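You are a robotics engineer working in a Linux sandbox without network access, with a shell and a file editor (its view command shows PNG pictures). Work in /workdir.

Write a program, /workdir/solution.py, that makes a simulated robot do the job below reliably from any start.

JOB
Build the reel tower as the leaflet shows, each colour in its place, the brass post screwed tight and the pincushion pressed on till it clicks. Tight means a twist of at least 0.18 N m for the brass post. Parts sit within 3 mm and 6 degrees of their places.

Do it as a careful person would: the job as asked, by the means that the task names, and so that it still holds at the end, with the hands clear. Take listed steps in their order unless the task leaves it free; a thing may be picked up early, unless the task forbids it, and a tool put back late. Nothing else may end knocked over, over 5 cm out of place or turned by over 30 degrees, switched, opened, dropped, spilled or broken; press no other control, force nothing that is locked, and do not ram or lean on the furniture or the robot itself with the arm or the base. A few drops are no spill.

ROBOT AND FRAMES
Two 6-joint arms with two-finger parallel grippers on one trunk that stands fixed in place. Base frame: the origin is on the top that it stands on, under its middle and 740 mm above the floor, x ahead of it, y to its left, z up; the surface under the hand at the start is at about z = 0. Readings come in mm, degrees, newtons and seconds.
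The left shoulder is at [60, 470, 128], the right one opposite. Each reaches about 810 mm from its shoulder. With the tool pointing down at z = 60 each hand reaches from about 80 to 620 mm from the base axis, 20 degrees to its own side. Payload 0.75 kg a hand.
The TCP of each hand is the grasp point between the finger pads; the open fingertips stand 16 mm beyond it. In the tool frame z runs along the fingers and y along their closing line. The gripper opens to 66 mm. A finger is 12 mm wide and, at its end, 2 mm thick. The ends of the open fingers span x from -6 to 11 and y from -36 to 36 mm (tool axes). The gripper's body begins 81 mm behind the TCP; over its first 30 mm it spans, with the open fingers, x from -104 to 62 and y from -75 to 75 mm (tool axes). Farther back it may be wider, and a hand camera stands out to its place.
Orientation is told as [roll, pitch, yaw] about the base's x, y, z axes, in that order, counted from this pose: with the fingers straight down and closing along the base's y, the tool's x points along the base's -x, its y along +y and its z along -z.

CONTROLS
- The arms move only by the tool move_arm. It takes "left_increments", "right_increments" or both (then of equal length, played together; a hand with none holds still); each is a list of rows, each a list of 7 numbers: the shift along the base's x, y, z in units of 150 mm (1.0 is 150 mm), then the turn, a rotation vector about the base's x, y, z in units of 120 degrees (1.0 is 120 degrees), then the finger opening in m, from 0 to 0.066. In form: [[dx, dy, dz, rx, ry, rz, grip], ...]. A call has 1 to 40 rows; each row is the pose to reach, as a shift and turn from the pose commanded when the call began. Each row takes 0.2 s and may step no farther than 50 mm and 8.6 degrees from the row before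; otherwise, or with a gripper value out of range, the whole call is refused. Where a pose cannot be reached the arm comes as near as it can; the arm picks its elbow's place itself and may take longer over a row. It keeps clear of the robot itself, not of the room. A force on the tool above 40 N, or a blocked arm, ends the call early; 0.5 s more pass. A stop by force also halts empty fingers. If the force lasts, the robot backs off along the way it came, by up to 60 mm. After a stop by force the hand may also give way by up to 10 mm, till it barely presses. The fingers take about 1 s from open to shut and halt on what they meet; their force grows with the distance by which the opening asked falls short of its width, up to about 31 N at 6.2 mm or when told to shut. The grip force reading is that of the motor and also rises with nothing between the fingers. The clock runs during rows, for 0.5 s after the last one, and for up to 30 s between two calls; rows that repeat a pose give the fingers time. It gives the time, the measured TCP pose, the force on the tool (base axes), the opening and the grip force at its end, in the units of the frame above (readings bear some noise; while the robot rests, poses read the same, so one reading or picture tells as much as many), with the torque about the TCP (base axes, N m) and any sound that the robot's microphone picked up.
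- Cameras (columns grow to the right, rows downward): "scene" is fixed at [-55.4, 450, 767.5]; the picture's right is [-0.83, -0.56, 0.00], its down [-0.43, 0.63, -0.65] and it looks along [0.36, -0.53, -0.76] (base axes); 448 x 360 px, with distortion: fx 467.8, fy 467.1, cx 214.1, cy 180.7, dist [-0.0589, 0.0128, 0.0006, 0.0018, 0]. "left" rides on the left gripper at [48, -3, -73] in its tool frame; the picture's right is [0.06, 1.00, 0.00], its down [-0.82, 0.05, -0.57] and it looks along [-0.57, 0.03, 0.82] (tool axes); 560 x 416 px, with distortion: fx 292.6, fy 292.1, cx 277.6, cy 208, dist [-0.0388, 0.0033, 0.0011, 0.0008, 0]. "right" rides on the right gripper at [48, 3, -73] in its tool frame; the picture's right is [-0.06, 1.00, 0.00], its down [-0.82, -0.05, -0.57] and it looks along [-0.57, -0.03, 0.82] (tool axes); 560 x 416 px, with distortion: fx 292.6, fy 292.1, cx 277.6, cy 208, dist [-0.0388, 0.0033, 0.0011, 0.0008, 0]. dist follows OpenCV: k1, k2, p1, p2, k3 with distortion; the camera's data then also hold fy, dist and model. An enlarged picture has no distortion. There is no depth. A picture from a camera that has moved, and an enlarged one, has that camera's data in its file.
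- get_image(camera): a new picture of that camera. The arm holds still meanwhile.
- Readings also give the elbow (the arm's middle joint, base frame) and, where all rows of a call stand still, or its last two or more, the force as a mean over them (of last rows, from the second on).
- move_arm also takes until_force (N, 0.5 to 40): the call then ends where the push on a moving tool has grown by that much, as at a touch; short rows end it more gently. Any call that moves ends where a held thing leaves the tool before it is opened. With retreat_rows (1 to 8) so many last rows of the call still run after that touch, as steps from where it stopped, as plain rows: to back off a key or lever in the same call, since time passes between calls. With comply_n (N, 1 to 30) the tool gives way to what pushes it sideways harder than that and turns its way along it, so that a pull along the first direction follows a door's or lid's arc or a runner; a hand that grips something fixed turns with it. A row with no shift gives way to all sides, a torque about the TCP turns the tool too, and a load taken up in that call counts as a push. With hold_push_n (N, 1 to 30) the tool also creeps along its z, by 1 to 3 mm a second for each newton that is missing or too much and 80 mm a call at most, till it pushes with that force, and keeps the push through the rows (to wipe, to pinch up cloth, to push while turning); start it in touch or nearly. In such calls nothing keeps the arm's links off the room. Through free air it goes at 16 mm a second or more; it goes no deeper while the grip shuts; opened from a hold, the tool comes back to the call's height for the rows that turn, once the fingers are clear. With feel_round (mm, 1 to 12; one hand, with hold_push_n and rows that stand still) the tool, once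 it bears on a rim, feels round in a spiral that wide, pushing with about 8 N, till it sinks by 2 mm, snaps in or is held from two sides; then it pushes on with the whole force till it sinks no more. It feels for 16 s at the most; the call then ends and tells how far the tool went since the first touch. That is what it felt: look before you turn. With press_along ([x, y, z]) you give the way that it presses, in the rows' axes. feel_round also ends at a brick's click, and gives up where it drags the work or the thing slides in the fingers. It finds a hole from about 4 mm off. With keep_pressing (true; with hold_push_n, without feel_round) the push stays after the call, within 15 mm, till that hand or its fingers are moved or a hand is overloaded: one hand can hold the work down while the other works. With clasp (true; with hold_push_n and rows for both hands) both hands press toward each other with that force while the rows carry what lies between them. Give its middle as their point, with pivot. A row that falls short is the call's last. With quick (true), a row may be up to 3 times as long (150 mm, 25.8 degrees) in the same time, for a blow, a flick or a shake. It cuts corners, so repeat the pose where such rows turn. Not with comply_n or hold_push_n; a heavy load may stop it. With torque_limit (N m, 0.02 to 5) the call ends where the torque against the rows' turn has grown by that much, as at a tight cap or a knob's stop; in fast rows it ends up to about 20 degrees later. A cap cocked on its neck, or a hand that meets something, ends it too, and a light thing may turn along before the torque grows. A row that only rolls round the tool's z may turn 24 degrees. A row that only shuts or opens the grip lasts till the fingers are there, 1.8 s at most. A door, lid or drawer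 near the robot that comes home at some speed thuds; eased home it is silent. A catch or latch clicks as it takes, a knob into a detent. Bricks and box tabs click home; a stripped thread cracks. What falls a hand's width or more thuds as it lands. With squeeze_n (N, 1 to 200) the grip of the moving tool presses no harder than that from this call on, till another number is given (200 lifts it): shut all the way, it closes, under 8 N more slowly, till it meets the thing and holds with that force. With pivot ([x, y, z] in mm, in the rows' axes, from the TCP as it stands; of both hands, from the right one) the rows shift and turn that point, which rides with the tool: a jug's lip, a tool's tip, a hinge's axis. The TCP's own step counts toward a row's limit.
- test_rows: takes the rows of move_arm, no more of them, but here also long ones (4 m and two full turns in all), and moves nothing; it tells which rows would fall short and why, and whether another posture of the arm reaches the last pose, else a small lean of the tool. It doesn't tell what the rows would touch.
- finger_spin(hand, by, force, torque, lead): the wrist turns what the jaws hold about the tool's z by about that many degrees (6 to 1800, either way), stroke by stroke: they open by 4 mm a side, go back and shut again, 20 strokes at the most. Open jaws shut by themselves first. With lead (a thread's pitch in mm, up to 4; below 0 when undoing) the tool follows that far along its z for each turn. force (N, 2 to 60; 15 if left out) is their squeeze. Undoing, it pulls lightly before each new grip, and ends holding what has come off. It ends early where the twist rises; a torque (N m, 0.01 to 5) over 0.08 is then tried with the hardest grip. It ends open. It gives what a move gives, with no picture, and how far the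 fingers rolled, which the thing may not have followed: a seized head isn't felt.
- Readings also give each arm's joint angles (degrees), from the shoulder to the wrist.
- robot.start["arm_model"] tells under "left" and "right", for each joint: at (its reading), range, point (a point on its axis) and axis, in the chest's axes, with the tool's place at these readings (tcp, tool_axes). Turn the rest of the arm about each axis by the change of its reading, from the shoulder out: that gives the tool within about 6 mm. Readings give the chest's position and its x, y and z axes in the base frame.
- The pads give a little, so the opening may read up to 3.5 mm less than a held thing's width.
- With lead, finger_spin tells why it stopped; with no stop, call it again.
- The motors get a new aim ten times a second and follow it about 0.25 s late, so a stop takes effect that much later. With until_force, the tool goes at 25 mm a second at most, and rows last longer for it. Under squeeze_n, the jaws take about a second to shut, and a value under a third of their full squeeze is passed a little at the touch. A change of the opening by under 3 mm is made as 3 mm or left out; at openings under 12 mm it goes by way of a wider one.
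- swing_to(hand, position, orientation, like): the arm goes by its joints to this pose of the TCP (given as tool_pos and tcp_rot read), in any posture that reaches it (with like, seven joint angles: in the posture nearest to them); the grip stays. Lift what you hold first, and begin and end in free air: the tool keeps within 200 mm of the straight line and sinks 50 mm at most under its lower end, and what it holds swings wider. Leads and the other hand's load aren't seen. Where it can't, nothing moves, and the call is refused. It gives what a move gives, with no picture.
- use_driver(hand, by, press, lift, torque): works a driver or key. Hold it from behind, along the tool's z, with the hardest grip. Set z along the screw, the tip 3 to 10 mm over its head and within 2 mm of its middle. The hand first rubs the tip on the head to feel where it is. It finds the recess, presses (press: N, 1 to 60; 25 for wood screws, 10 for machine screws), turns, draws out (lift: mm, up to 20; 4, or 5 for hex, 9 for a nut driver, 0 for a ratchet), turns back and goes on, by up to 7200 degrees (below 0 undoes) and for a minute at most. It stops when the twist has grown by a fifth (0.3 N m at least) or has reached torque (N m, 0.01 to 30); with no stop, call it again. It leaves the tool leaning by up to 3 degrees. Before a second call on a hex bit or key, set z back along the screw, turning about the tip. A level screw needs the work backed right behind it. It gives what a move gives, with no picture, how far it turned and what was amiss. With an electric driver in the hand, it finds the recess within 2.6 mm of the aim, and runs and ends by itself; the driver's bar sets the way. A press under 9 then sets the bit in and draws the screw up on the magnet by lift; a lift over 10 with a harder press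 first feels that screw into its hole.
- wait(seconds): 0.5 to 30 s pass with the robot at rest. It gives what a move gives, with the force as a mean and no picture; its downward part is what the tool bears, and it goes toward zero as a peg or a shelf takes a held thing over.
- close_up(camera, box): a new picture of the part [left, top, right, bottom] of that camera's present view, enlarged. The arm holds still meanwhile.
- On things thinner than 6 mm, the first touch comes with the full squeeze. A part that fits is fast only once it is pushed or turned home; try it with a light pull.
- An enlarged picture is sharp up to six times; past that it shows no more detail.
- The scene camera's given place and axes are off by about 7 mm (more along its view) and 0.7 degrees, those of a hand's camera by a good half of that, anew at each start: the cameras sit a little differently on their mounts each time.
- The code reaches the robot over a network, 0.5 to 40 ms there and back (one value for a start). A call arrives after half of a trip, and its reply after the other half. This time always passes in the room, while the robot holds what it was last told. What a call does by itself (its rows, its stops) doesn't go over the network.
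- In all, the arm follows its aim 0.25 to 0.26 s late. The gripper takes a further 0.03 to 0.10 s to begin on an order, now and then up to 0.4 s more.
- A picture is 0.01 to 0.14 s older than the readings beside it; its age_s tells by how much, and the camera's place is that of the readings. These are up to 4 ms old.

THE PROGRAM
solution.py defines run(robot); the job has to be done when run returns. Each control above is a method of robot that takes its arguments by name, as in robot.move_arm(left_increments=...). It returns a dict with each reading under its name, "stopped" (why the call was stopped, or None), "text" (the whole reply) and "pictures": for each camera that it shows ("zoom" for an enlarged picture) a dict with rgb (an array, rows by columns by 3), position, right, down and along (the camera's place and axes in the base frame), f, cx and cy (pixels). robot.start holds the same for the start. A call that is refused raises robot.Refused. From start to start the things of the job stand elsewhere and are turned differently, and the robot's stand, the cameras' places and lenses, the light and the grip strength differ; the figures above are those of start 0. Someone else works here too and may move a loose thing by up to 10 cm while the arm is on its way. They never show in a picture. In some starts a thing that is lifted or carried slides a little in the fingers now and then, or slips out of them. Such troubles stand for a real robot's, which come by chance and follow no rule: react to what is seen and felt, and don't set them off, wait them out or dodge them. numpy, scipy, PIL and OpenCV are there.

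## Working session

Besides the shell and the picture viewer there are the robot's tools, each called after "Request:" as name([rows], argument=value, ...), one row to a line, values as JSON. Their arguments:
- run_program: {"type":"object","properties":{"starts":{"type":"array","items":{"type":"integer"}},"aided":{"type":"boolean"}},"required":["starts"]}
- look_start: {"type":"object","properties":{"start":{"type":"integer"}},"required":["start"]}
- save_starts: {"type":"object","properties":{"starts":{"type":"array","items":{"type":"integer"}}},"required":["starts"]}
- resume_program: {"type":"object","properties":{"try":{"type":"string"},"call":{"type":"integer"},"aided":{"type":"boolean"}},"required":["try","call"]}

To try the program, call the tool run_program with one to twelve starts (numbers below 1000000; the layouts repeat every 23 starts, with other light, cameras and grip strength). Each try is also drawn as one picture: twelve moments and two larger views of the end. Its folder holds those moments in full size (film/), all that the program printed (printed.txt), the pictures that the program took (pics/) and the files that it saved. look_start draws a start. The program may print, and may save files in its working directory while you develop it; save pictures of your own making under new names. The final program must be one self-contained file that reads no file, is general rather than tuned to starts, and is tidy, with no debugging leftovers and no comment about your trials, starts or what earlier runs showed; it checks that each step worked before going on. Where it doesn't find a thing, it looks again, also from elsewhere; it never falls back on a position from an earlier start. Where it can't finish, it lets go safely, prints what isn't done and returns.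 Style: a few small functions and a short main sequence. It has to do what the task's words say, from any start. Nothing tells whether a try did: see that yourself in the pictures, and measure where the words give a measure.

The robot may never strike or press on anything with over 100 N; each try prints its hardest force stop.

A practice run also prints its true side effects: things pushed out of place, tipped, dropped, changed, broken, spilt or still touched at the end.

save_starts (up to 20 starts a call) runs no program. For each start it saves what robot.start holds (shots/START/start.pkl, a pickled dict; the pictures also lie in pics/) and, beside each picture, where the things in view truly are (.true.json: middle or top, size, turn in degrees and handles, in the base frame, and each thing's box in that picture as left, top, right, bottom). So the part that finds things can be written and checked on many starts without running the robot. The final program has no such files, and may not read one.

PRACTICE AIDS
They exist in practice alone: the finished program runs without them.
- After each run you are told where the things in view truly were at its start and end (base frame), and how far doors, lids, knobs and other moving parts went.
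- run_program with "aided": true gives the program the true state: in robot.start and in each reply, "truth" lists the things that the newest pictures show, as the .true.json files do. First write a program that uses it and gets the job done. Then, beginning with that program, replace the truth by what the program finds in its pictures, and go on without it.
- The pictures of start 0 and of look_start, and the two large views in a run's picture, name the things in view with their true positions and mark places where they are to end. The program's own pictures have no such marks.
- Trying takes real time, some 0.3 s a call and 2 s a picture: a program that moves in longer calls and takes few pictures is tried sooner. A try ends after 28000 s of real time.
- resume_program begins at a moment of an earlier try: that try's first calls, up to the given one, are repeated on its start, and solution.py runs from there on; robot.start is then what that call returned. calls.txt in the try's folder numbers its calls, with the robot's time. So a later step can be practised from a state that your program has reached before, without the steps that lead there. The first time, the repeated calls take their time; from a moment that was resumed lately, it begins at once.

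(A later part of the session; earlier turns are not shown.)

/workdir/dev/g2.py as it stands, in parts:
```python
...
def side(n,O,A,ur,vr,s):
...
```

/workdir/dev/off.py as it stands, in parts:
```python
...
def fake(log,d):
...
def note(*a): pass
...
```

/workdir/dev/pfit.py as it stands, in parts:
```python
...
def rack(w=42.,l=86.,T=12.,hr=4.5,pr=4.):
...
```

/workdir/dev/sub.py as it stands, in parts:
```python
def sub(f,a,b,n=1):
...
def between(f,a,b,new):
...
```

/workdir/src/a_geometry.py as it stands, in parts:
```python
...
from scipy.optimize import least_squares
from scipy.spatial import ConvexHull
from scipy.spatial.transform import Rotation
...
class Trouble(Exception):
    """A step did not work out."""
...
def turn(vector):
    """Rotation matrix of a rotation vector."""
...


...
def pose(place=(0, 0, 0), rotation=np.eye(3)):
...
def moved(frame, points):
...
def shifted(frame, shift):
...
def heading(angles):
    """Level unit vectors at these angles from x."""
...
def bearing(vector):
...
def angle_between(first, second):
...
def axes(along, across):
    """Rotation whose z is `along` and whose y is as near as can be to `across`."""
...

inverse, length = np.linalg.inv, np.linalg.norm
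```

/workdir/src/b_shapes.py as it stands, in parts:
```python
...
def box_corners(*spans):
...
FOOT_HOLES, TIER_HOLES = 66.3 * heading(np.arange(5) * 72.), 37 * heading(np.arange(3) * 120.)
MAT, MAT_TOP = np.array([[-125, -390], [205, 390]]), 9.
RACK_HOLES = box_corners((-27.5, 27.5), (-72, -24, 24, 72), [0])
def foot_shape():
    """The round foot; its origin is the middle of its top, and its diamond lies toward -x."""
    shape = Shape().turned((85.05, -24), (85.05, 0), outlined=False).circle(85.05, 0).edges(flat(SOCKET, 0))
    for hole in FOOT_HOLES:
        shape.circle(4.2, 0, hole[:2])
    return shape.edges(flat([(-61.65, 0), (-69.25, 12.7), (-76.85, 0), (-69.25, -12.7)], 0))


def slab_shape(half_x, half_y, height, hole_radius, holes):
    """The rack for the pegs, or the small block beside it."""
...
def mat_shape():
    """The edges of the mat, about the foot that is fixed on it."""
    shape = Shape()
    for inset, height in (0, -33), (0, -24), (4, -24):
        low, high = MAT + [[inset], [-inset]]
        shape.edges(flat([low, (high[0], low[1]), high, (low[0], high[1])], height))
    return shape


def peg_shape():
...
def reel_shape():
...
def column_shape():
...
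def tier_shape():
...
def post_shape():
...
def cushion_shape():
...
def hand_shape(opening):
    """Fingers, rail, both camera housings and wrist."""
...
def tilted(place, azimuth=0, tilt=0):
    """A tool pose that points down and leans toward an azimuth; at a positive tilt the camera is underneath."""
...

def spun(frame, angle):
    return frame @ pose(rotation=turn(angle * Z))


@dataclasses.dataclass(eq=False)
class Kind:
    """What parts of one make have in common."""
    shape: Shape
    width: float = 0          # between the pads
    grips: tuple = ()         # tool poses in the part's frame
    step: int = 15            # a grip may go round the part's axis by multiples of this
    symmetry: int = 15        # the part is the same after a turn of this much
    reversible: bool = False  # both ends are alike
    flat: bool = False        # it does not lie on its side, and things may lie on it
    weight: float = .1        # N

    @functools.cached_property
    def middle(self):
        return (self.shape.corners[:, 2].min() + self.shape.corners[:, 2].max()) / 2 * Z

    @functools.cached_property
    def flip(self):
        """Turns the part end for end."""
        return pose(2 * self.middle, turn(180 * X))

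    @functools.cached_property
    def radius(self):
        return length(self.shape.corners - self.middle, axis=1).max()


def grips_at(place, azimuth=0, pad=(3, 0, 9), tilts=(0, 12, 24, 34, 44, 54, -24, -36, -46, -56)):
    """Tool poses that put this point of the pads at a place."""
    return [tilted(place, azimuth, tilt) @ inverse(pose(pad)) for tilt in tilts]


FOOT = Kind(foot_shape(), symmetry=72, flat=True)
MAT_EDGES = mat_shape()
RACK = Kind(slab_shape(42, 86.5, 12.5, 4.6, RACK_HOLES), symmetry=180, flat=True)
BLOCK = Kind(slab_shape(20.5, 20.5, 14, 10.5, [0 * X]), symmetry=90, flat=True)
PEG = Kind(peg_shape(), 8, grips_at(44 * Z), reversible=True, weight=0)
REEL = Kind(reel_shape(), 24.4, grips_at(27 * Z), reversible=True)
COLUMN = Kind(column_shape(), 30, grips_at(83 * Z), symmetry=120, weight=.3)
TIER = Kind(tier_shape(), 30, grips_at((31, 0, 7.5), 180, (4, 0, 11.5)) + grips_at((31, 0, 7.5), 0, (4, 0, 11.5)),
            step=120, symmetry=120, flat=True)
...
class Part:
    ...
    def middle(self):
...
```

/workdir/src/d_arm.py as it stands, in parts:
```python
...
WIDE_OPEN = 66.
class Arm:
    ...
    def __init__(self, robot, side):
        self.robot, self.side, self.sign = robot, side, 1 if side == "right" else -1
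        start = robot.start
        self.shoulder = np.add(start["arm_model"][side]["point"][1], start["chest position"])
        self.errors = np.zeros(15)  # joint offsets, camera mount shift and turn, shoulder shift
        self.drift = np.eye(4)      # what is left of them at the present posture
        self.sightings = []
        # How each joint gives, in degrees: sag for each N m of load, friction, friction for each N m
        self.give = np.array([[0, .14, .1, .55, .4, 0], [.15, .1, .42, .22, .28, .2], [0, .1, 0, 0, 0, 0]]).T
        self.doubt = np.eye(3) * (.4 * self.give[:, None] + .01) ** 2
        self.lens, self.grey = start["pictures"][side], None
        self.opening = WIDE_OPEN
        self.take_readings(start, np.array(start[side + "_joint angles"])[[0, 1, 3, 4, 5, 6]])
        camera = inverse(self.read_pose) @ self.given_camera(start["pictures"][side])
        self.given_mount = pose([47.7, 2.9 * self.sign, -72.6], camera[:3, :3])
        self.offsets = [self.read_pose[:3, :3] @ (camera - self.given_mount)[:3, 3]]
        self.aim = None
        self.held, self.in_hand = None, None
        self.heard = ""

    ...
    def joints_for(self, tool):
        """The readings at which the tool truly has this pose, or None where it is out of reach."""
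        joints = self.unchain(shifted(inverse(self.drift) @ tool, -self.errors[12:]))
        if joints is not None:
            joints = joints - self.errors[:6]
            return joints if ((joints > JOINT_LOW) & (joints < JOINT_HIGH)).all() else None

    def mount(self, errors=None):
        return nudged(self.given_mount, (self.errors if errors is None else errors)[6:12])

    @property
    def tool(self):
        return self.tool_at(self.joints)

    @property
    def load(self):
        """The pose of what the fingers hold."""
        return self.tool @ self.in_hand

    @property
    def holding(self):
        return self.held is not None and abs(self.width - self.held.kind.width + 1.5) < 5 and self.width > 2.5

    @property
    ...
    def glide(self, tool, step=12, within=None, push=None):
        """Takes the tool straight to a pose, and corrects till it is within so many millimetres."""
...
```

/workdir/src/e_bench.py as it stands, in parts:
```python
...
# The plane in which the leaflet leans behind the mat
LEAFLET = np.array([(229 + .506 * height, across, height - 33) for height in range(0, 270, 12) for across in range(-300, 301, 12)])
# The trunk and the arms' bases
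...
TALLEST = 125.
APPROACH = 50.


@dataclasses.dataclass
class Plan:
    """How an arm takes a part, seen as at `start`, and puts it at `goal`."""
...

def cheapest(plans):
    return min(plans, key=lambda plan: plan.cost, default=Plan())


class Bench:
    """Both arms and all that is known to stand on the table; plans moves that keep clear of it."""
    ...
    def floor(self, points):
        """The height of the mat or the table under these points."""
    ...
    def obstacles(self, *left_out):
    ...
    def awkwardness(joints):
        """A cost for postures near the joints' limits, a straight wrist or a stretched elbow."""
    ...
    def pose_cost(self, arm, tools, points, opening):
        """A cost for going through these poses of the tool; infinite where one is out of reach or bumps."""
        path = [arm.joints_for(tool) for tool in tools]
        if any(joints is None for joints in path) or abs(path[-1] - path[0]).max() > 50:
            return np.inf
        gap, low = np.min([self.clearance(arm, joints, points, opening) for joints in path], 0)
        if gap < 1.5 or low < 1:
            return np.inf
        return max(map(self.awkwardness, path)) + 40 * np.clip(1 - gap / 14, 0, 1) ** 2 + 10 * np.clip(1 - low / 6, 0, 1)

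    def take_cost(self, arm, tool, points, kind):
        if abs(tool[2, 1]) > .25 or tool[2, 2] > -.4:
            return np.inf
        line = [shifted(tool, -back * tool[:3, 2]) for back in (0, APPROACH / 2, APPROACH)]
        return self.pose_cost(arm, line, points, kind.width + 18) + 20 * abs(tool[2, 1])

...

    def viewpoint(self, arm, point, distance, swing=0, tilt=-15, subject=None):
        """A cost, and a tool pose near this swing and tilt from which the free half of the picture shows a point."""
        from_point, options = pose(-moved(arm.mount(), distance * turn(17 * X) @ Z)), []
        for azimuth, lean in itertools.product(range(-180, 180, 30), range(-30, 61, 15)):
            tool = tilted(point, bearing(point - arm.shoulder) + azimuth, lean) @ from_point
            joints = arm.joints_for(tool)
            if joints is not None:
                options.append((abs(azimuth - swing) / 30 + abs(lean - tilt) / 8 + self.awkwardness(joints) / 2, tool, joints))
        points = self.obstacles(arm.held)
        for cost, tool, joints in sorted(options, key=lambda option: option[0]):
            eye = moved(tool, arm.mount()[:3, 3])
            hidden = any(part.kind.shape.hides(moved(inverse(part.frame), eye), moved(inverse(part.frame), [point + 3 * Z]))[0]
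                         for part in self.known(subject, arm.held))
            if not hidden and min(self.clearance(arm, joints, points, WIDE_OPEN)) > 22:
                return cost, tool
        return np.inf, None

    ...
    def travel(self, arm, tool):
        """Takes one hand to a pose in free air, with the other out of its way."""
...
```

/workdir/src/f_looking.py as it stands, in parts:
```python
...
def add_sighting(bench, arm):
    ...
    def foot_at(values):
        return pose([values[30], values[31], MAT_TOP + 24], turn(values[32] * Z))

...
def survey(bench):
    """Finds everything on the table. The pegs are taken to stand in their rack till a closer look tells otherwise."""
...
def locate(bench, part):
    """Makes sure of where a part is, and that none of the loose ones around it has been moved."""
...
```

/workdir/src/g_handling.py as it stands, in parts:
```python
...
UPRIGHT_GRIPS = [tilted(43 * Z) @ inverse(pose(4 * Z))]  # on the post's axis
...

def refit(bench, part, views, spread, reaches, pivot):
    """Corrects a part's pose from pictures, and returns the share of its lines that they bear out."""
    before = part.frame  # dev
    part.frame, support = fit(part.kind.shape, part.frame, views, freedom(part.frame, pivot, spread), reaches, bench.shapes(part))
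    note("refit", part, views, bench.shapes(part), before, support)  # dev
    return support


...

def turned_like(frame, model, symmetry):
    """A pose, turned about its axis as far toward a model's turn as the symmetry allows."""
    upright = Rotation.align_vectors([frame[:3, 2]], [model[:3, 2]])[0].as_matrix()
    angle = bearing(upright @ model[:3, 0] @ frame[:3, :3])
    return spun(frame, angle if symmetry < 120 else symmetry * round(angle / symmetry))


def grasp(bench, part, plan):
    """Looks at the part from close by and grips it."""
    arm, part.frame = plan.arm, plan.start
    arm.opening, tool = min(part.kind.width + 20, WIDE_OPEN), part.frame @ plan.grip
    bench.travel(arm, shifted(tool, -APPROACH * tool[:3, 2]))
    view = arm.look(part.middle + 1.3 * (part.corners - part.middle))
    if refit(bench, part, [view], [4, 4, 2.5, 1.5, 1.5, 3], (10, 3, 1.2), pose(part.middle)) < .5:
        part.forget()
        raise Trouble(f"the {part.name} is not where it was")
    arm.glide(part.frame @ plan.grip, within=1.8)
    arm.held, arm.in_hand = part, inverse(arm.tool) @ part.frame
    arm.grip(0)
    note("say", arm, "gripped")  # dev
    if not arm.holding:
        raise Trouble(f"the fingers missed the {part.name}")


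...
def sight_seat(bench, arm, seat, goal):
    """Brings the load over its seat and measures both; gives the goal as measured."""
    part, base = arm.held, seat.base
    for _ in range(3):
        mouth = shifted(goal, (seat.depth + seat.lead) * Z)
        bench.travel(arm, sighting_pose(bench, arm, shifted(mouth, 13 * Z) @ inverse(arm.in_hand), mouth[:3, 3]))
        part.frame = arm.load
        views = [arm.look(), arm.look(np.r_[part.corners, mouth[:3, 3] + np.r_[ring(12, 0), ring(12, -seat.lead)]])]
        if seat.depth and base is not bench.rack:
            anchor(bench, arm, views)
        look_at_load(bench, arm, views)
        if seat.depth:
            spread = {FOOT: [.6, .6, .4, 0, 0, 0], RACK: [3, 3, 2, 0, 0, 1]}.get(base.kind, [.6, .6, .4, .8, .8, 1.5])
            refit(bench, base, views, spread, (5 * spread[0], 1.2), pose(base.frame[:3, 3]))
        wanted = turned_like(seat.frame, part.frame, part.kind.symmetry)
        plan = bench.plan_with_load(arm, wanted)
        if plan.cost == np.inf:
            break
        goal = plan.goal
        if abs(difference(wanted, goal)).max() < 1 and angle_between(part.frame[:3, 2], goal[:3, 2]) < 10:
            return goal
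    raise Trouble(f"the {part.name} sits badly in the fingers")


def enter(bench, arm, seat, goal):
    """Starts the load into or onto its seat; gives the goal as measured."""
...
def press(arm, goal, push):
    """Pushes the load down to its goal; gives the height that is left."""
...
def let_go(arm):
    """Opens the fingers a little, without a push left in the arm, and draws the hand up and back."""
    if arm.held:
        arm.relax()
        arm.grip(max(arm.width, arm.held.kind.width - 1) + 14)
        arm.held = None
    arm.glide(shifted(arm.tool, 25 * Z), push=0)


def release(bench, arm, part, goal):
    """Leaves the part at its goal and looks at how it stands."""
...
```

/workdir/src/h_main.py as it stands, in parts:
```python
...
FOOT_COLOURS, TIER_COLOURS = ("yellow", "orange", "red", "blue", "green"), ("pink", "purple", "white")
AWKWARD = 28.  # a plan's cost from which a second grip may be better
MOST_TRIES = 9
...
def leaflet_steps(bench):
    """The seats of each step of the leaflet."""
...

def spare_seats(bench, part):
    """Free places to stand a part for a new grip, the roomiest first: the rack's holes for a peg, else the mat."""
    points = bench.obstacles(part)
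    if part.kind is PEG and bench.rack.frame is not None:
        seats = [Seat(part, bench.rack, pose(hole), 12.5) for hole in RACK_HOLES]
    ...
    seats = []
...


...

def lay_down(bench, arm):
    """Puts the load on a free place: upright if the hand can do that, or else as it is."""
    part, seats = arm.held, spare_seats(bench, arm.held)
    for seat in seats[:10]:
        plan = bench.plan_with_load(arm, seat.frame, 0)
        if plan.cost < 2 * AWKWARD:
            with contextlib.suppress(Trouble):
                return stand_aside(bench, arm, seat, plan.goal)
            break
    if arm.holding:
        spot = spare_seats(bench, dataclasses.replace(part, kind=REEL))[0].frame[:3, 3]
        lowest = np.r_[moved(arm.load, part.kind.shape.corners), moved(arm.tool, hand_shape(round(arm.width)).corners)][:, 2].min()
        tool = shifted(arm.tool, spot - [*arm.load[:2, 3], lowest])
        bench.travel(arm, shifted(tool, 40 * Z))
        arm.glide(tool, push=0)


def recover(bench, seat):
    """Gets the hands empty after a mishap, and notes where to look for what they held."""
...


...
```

View /workdir/pics/m1.png

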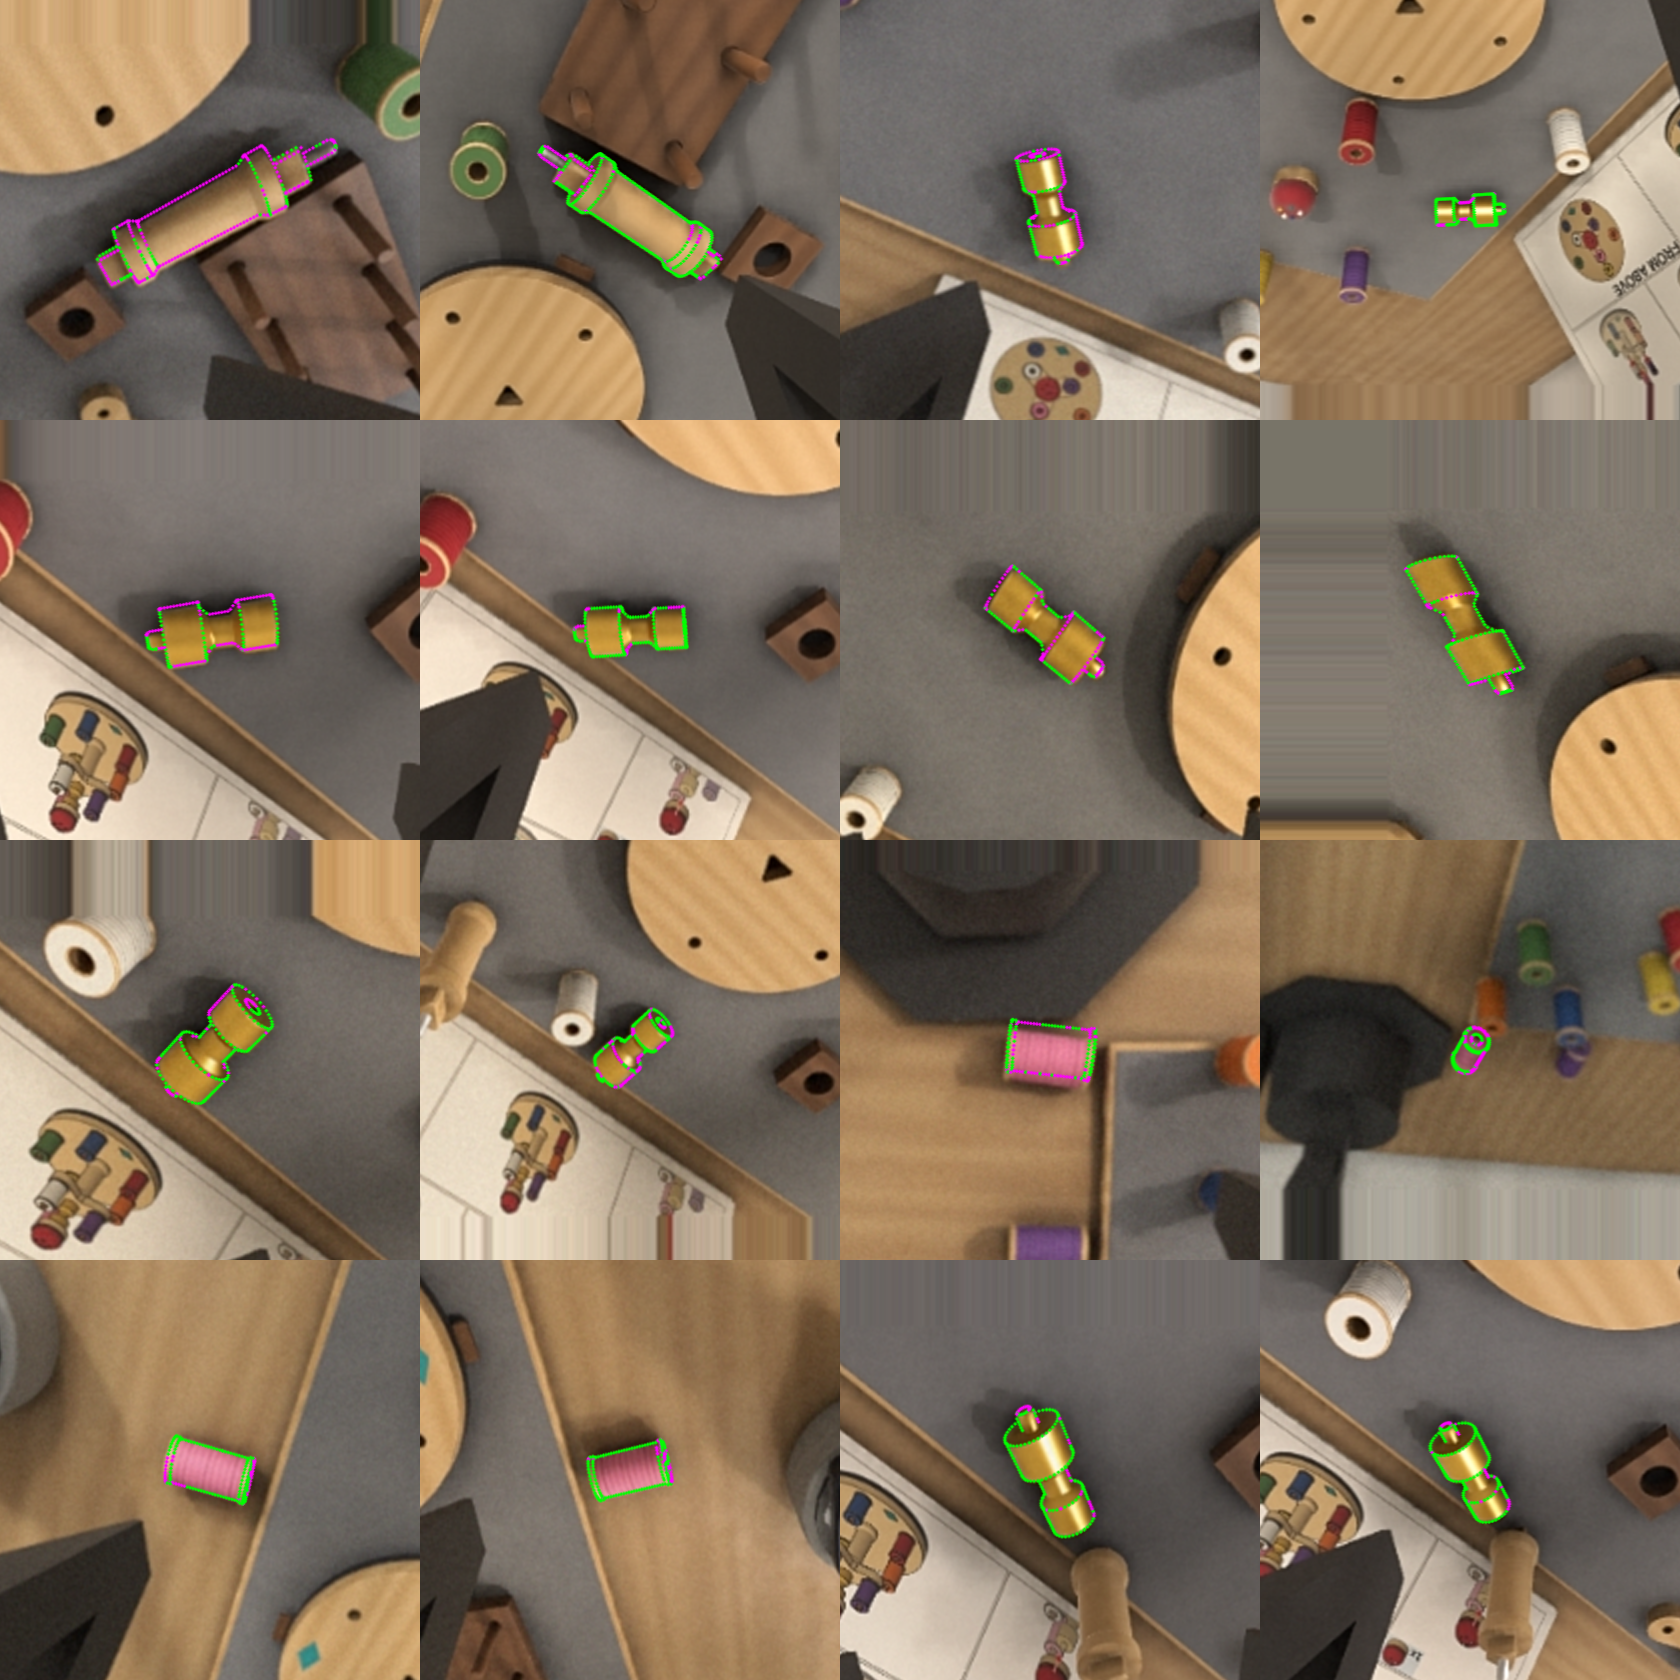

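```bash
cd /workdir && python3 - <<'E'
import sys; sys.path.insert(0,'dev')
from sub import *
S='src/b_shapes.py'
sub(S,'''MAT, MAT_TOP = np.array([[-125, -390], [205, 390]]), 9.''','''MAT, MAT_TOP, FOOT_HEIGHT = np.array([[-125, -390], [205, 390]]), 9., 26.''')
sub(S,'(85.05, -24)','(85.05, -FOOT_HEIGHT)')
sub(S,'in (0, -33), (0, -24), (4, -24):','in (0, -FOOT_HEIGHT - MAT_TOP), (0, -FOOT_HEIGHT), (4, -FOOT_HEIGHT):')
sub('src/f_looking.py','MAT_TOP + 24','MAT_TOP + FOOT_HEIGHT')
sub('src/e_bench.py','height - 33)','height - 35)')
sub(S,'''    width: float = 0          # between the pads
    grips: tuple = ()         # tool poses in the part's frame
''','''    grips: list = ()          # tool poses in the part's frame
    lying_grips: list = ()    # more of them, for a part on its side
''')
sub(S,'''    @functools.cached_property
    def flip(self):''','''    def width(self, grip):
        """How wide the part is between the pads."""
        points = moved(inverse(grip), self.shape.skin)
        return 2 * abs(points[(abs(points[:, 0] - 4.5) < 8) & (abs(points[:, 2] - 8) < 9), 1]).max(initial=0)

    @functools.cached_property
    def flip(self):''')
between(S,'FOOT = Kind(','@dataclasses.dataclass(eq=False)\nclass Part','''def cross_grips(heights, depth, tilts=(90, 72, 108, -90, -72, -108)):
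    """Grips across a part at these heights, in which the fingertips reach only so far past its axis."""
    grips = [grip for height in heights for grip in grips_at(height * Z, tilts=tilts)]
    ways = [np.sign(grip[0, 2]) * X for grip in grips]
    return [shifted(grip, way * (depth - (moved(grip, [(-1.5, 0, 16), (10.5, 0, 16)]) @ way).max())) for grip, way in zip(grips, ways)]


FOOT = Kind(foot_shape(), symmetry=72, flat=True)
MAT_EDGES = mat_shape()
RACK = Kind(slab_shape(42, 86.5, 12.5, 4.6, RACK_HOLES), symmetry=180, flat=True)
BLOCK = Kind(slab_shape(20.5, 20.5, 14, 10.5, [0 * X]), symmetry=90, flat=True)
PEG = Kind(peg_shape(), grips_at(44 * Z), cross_grips([44], 4.5, (54, 64, -56, -66)) + cross_grips([14, 31], 4.5),
           reversible=True, weight=0)
REEL = Kind(reel_shape(), grips_at(27 * Z), cross_grips([12, 22], 8) + [pose(22 * Z, axes(-X, Z)) @ pose([-4.5, 0, -14])],
            reversible=True)
COLUMN = Kind(column_shape(), grips_at(83 * Z), cross_grips([17, 35, 55, 83], 8), symmetry=120, weight=.3)
TIER = Kind(tier_shape(), grips_at((31, 0, 7.5), 180, (4, 0, 11.5)) + grips_at((31, 0, 7.5), 0, (4, 0, 11.5)),
            step=120, symmetry=120, flat=True)
POST = Kind(post_shape(), grips_at(42 * Z), cross_grips([40, 10], 7), weight=1.6)
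CUSHION = Kind(cushion_shape(), grips_at(8 * Z, 0, (3, 0, 11)))


''')
sub(S,'''    @property
    def corners(self):''','''    @property
    def lying(self):
        return abs(self.frame[2, 2]) < .7

    @property
    def corners(self):''')
sub('src/d_arm.py','abs(self.width - self.held.kind.width + 1.5) < 5 and self.width > 2.5','abs(self.width - self.span + 1.5) < 6 and self.width > 2.5')
sub('src/d_arm.py','self.held, self.in_hand = None, None','self.held, self.in_hand, self.span = None, None, 0')
B='src/e_bench.py'
sub(B,'if gap < 1.5 or low < 1:','if gap < 1.5 or low < -1:')
sub(B,'10 * np.clip(1 - low / 6, 0, 1)','2 * max(5 - low, 0)')
between(B,'    def take_cost','    def viewpoint','''    def take_cost(self, arm, tool, points, width):
        if abs(tool[2, 1]) > .55 or tool[2, 2] > -.4:
            return np.inf
        line = [shifted(tool, -back * tool[:3, 2]) for back in (0, APPROACH / 2, APPROACH)]
        return self.pose_cost(arm, line, points, min(width + GAPE, WIDE_OPEN)) + 25 * abs(tool[2, 1])

    def put_cost(self, arm, tool, points, width):
        if tool[2, 2] > -.38:
            return np.inf
        return self.pose_cost(arm, [shifted(tool, height * Z) for height in (0, 25, 60)], points, width + 12)

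    def plan(self, seat, grips=None):
        """The cheapest way for either arm to take a part and put it in this seat."""
        part, kind = seat.part, seat.part.kind
        points, best, angles = self.obstacles(part), Plan(), np.arange(0, 360, kind.step)
        turns = angles - angles[:, None]
        starts = [part.frame] + [part.frame @ kind.flip] * kind.reversible
        sunk = pose(np.clip((self.floor(part.corners) - part.corners[:, 2]).max(), 0, 5) * Z)  # by an error of sight
        for grip, arm, start in itertools.product(grips or [*kind.grips, *kind.lying_grips * part.lying], self.arms, starts):
            cost, width = angle_between(grip[:3, 2], -Z) / 8 + 4 * (grip[2, 0] > .1), kind.width(grip)
            if cost < best.cost:
                cost = cost + np.array([[self.take_cost(arm, sunk @ spun(start, angle) @ grip, points, width)] for angle in angles])
            if cost.min() < best.cost:
                cost = cost + [self.put_cost(arm, spun(seat.frame, angle) @ grip, points, width) for angle in angles]
                cost[turns % seat.symmetry > 0] = np.inf
                take, put = np.unravel_index(cost.argmin(), cost.shape)
                plan = Plan(cost.min(), seat, arm, start, spun(np.eye(4), angles[take]) @ grip, spun(seat.frame, turns[take, put]))
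                best = cheapest([best, plan])
        return best

    def plan_with_load(self, arm, seat, margin=25):
        """A plan for the load as it sits: turned as it is, unless another turn is easier by a margin."""
        goal, points = seat.turned_like(arm.load), self.obstacles(arm.held)
        return cheapest(Plan(self.put_cost(arm, spun(goal, angle) @ inverse(arm.in_hand), points, arm.width) + margin * (angle > 0),
                             seat, arm, goal=spun(goal, angle)) for angle in range(0, 360, seat.symmetry))

''')
between(B,'@dataclasses.dataclass\nclass Plan','def cheapest','''@dataclasses.dataclass(eq=False)
class Seat:
    """A place for a part: `offset` is its pose on the `base`, into or onto which it goes by `depth`."""
    part: Part
    base: Part
    offset: np.ndarray
    depth: float = 0
    lead: float = 0  # how much higher still the part has to come in
    tries: int = 0

    @property
    def frame(self):
        return self.base.frame @ self.offset

    @property
    def symmetry(self):
        return self.part.kind.symmetry if self.depth else self.part.kind.step

    def turned_like(self, model):
        return turned_like(self.frame, model, self.symmetry)

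    def has_part(self, within):
        """Whether the part stands on the seat's axis, and no more than so far above its place."""
        local = inverse(self.frame) @ self.part.frame
        return length(local[:2, 3]) < 4 and angle_between(local[:3, 2], Z) < 6 and -6 < local[2, 3] < within


@dataclasses.dataclass
class Plan:
    """How an arm takes a part, seen as at `start`, and puts it in a seat, turned as at `goal`."""
    cost: float = np.inf
    seat: Seat = None
    arm: Arm = None
    start: np.ndarray = None
    grip: np.ndarray = None
    goal: np.ndarray = None


''')
sub(B,'APPROACH = 50.\n','APPROACH = 50.\nGAPE = 19.  # how much wider than a part the fingers open to take it\n')
H='src/g_handling.py'
between(H,'@dataclasses.dataclass(eq=False)\nclass Seat','def refit','')
s=open('/workdir/'+H).read();i=s.index('def turned_like');j=s.index('def grasp');tl=s[i:j];between(H,'def turned_like','def grasp','')
sub('src/a_geometry.py','inverse, length = ','''def spun(frame, angle):
    return frame @ pose(rotation=turn(angle * Z))


'''+tl+'inverse, length = ')
between(S,'def spun(','@dataclasses.dataclass(eq=False)\nclass Kind','')
between(H,'def grasp','    bench.travel(arm, shifted(tool, -APP','''def grasp(bench, plan):
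    """Looks at a part from close by and grips it."""
    arm, part = plan.arm, plan.seat.part
    part.frame, tool, arm.span = plan.start, plan.start @ plan.grip, part.kind.width(plan.grip)
    arm.opening = min(arm.span + GAPE, WIDE_OPEN)
''')
between(H,'        wanted = turned_like','        if plan.cost == np.inf','''        wanted, plan = seat.turned_like(part.frame), bench.plan_with_load(arm, seat)
''')
sub(H,'max(arm.width, arm.held.kind.width - 1) + 14','max(arm.width, arm.span - 1) + 14')
between('src/h_main.py','def spare_seats','def lay_down','''def spare_seats(bench, part, lying=False):
    """Free places to put a part for a new grip, the roomiest first: the mat or, to stand a peg, the rack's holes."""
    points, seats = bench.obstacles(part), []
    if part.kind is PEG and not lying:
        seats = [Seat(part, bench.rack, pose(hole), 12.5) for hole in RACK_HOLES if bench.rack.frame is not None]
        return [seat for seat in seats if length(points - moved(seat.frame, 40 * Z), axis=1).min() > 15]
    for spot in box_corners(*(np.arange(low + 40, high - 39, 30) for low, high in MAT.T), [-FOOT_HEIGHT]):
        place = moved(bench.foot.frame, spot)
        outward = bearing(place - bench.right.shoulder)
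        rotation = turn(outward * Z) @ turn(-90 * lying * Y)
        frame = pose(place - (rotation @ part.kind.middle) * [1, 1, 0] - (part.kind.shape.corners @ rotation[2]).min() * Z, rotation)
        taken = np.r_[moved(frame, part.kind.shape.corners[::9]), [place - 70 * lying * heading(outward)]]
        room = KDTree(taken[:, :2]).query(points[:, :2], distance_upper_bound=70)[0].clip(0, 70).min()
        joints = bench.right.joints_for(tilted(place + 70 * Z, outward))
        if room > 15 and joints is not None:
            seats.append((bench.awkwardness(joints) - room / 7, Seat(part, bench.foot, inverse(bench.foot.frame) @ frame)))
    seats = [seat for _, seat in sorted(seats, key=lambda pair: pair[0])]
    return [seat for k, seat in enumerate(seats) if all(length(seat.offset - other.offset) > 35 for other in seats[:k])][:8]


def choose_plan(bench, seat):
    """The way straight to the seat or, where that is awkward, to a place from which a new grip does better."""
    part = seat.part
    plans = [bench.plan(seat, UPRIGHT_GRIPS if part.kind is POST else None)]
    for lying, toll in (False, 12), (True, 18):
        if cheapest(plans).cost > AWKWARD + 12 * lying and lying <= part.lying:
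            plans += [bench.plan(spare) for spare in spare_seats(bench, part, lying)]
            plans[1:] = [dataclasses.replace(plan, cost=plan.cost + toll * ((plan.seat is not None and plan.seat.frame[2, 2] < .7) == lying)) for plan in plans[1:]]
    note("plans", plans)  # dev
    return cheapest(plans)


def put_aside(bench, arm, seat, goal):
    goal = enter(bench, arm, seat, goal)
    press(arm, goal, 2)
    release(bench, arm, seat.part, goal)


def fit_part(bench, seat):
    """Puts a part in its seat and checks it there, or only puts it aside where it needs another grip."""
    part = seat.part
    locate(bench, part)
    started, plan = seat.has_part(seat.depth - 3), choose_plan(bench, seat)
    note("plan", "started" if started else "", part, plan)  # dev
    if plan.cost == np.inf:
        raise Trouble(f"no hand can get at the {part.name}")
    arm = plan.arm
    grasp(bench, plan)
    arm.heard, goal = "", seat.turned_like(part.frame)
    if not started:
        arm.glide(shifted(arm.tool, 28 * Z), push=0)
        if plan.seat is not seat:
            return put_aside(bench, arm, plan.seat, plan.goal)
        goal = enter(bench, arm, seat, plan.goal)
    {POST: screw_tight, CUSHION: click_on}.get(part.kind, push_home)(arm, goal)
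    release(bench, arm, part, goal)
    if not seat.has_part(2.5):
        raise Trouble(f"the {part.name} is not home")
    part.frame, part.loose = turned_like(part.frame, seat.frame, part.kind.symmetry), False


''')
between('src/h_main.py','def choose_plan','def put_aside','''def choose_plan(bench, seat):
    """The way straight to the seat or, where that is awkward, to a place from which a new grip does better."""
    part = seat.part
    best = bench.plan(seat, UPRIGHT_GRIPS if part.kind is POST else None)
    for lying, toll in [(False, 12), (True, 22)][:1 + part.lying]:
        for spare in spare_seats(bench, part, lying) if best.cost > toll + EASY else []:
            plan = bench.plan(spare)
            best = cheapest([best, dataclasses.replace(plan, cost=plan.cost + toll)])
            if plan.cost < EASY:
                break
    return best


''')
sub('src/h_main.py','''AWKWARD = 28.  # a plan's cost from which a second grip may be better''','''EASY = 18.  # a plan's cost under which no better one is looked for''')
between('src/h_main.py','def lay_down','def recover','''def lay_down(bench, arm):
    """Puts the load on a free place: upright if the hand can do that, else on its side, else as it is."""
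    part = arm.held
    for lying in [False, True][:1 + bool(part.kind.lying_grips)]:
        plan = cheapest(bench.plan_with_load(arm, seat, 0) for seat in spare_seats(bench, part, lying))
        if plan.cost < 3 * EASY and arm.holding:
            with contextlib.suppress(Trouble):
                put_aside(bench, arm, plan.seat, plan.goal)
        if not arm.holding:
            return
    spot = spare_seats(bench, dataclasses.replace(part, kind=REEL))[0].frame[:3, 3]
    lowest = np.r_[moved(arm.load, part.kind.shape.corners), moved(arm.tool, hand_shape(round(arm.width)).corners)][:, 2].min()
    tool = shifted(arm.tool, spot - [*arm.load[:2, 3], lowest])
    bench.travel(arm, shifted(tool, 40 * Z))
    arm.glide(tool, push=0)


''')
sub('src/h_main.py','turned_like(seat.frame, part.frame, part.kind.symmetry)','seat.turned_like(part.frame)')
sub('src/a_geometry.py','import ConvexHull','import ConvexHull, KDTree')
E
cat > dev/t3.py <<'E'
import sys,time; sys.path.insert(0,'dev')
from off import *
import off
def load_bench(s):
    d=f'runs/019_start{s}';log=pickle.load(open(d+'/log.pkl','rb'));B=Bench(fake(log,d));steps=leaflet_steps(B);B.surveyed=True
    _,F,E=pickle.load(open(d+'/survey.pkl','rb'));B.right.errors,B.left.errors=E
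    W=dict(pickle.load(open(d+'/found.pkl','rb')));M={'peg rack':'rack','brass post':'post','pincushion':'cushion'}
    for p in B.parts:
        p.frame=W.get(M.get(p.name,p.name.split()[0]))
        if p.frame is not None: p.frame=shifted(p.frame,2*Z)
    for peg,hole in zip([p for p in B.parts if p.kind is PEG],sorted(moved(B.rack.frame,RACK_HOLES),key=lambda h:length(h-B.foot.middle))): peg.frame=pose(hole)
    return B,steps
def desc(p): return f'{p.cost:.0f}'+('' if p.arm is None else f'{p.arm.side[0]}{round(angle_between(p.grip[:3,2],-Z)*np.sign(.01-p.grip[2,0]))}'+'E'*int(abs(p.grip[2,1])>.5))
def dry(B,seat):
    part=seat.part;line=f' {part.name[:3] if part.kind is not PEG else ""}{"_" if part.lying else ""}'
    for k in range(4):
        p=choose_plan(B,seat);line+=desc(p)
        if p.seat is None or p.seat is seat: break
        part.frame=p.goal;line+=f'@{"_"*int(part.lying)}{part.middle[:2].round().astype(int)}>'
    part.frame=seat.frame
    return line
if __name__=='__main__':
  for s in map(int,sys.argv[1:]):
    B,steps=load_bench(s);t0=time.time();line=f'{s}:'
    for seats in steps: line+=' |'+''.join(dry(B,seat) for seat in seats)
    print(line,round(time.time()-t0),flush=True)
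E
export OMP_NUM_THREADS=1; (python3 dev/t3.py 2 5 6 7 9 12 > /tmp/a.txt 2>&1 & python3 dev/t3.py 13 15 16 18 20 22 > /tmp/b.txt 2>&1; wait); cat /tmp/a.txt /tmp/b.txt
```

```text
Traceback (most recent call last):
  File "/workdir/dev/t3.py", line 25, in <module>
    for seats in steps: line+=' |'+''.join(dry(B,seat) for seat in seats)
                                   ~~~~~~~^^^^^^^^^^^^^^^^^^^^^^^^^^^^^^^
  File "/workdir/dev/t3.py", line 25, in <genexpr>
    for seats in steps: line+=' |'+''.join(dry(B,seat) for seat in seats)
                                           ~~~^^^^^^^^
  File "/workdir/dev/t3.py", line 17, in dry
    p=choose_plan(B,seat);line+=desc(p)
  File "<string>", line 1616, in choose_plan
  File "<string>", line 1081, in plan
TypeError: can't multiply sequence by non-int of type 'numpy.bool'
Traceback (most recent call last):
  File "/workdir/dev/t3.py", line 25, in <module>
    for seats in steps: line+=' |'+''.join(dry(B,seat) for seat in seats)
                                   ~~~~~~~^^^^^^^^^^^^^^^^^^^^^^^^^^^^^^^
  File "/workdir/dev/t3.py", line 25, in <genexpr>
    for seats in steps: line+=' |'+''.join(dry(B,seat) for seat in seats)
                                           ~~~^^^^^^^^
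  File "/workdir/dev/t3.py", line 17, in dry
    p=choose_plan(B,seat);line+=desc(p)
  File "<string>", line 1616, in choose_plan
  File "<string>", line 1081, in plan
TypeError: can't multiply sequence by non-int of type 'numpy.bool'
```

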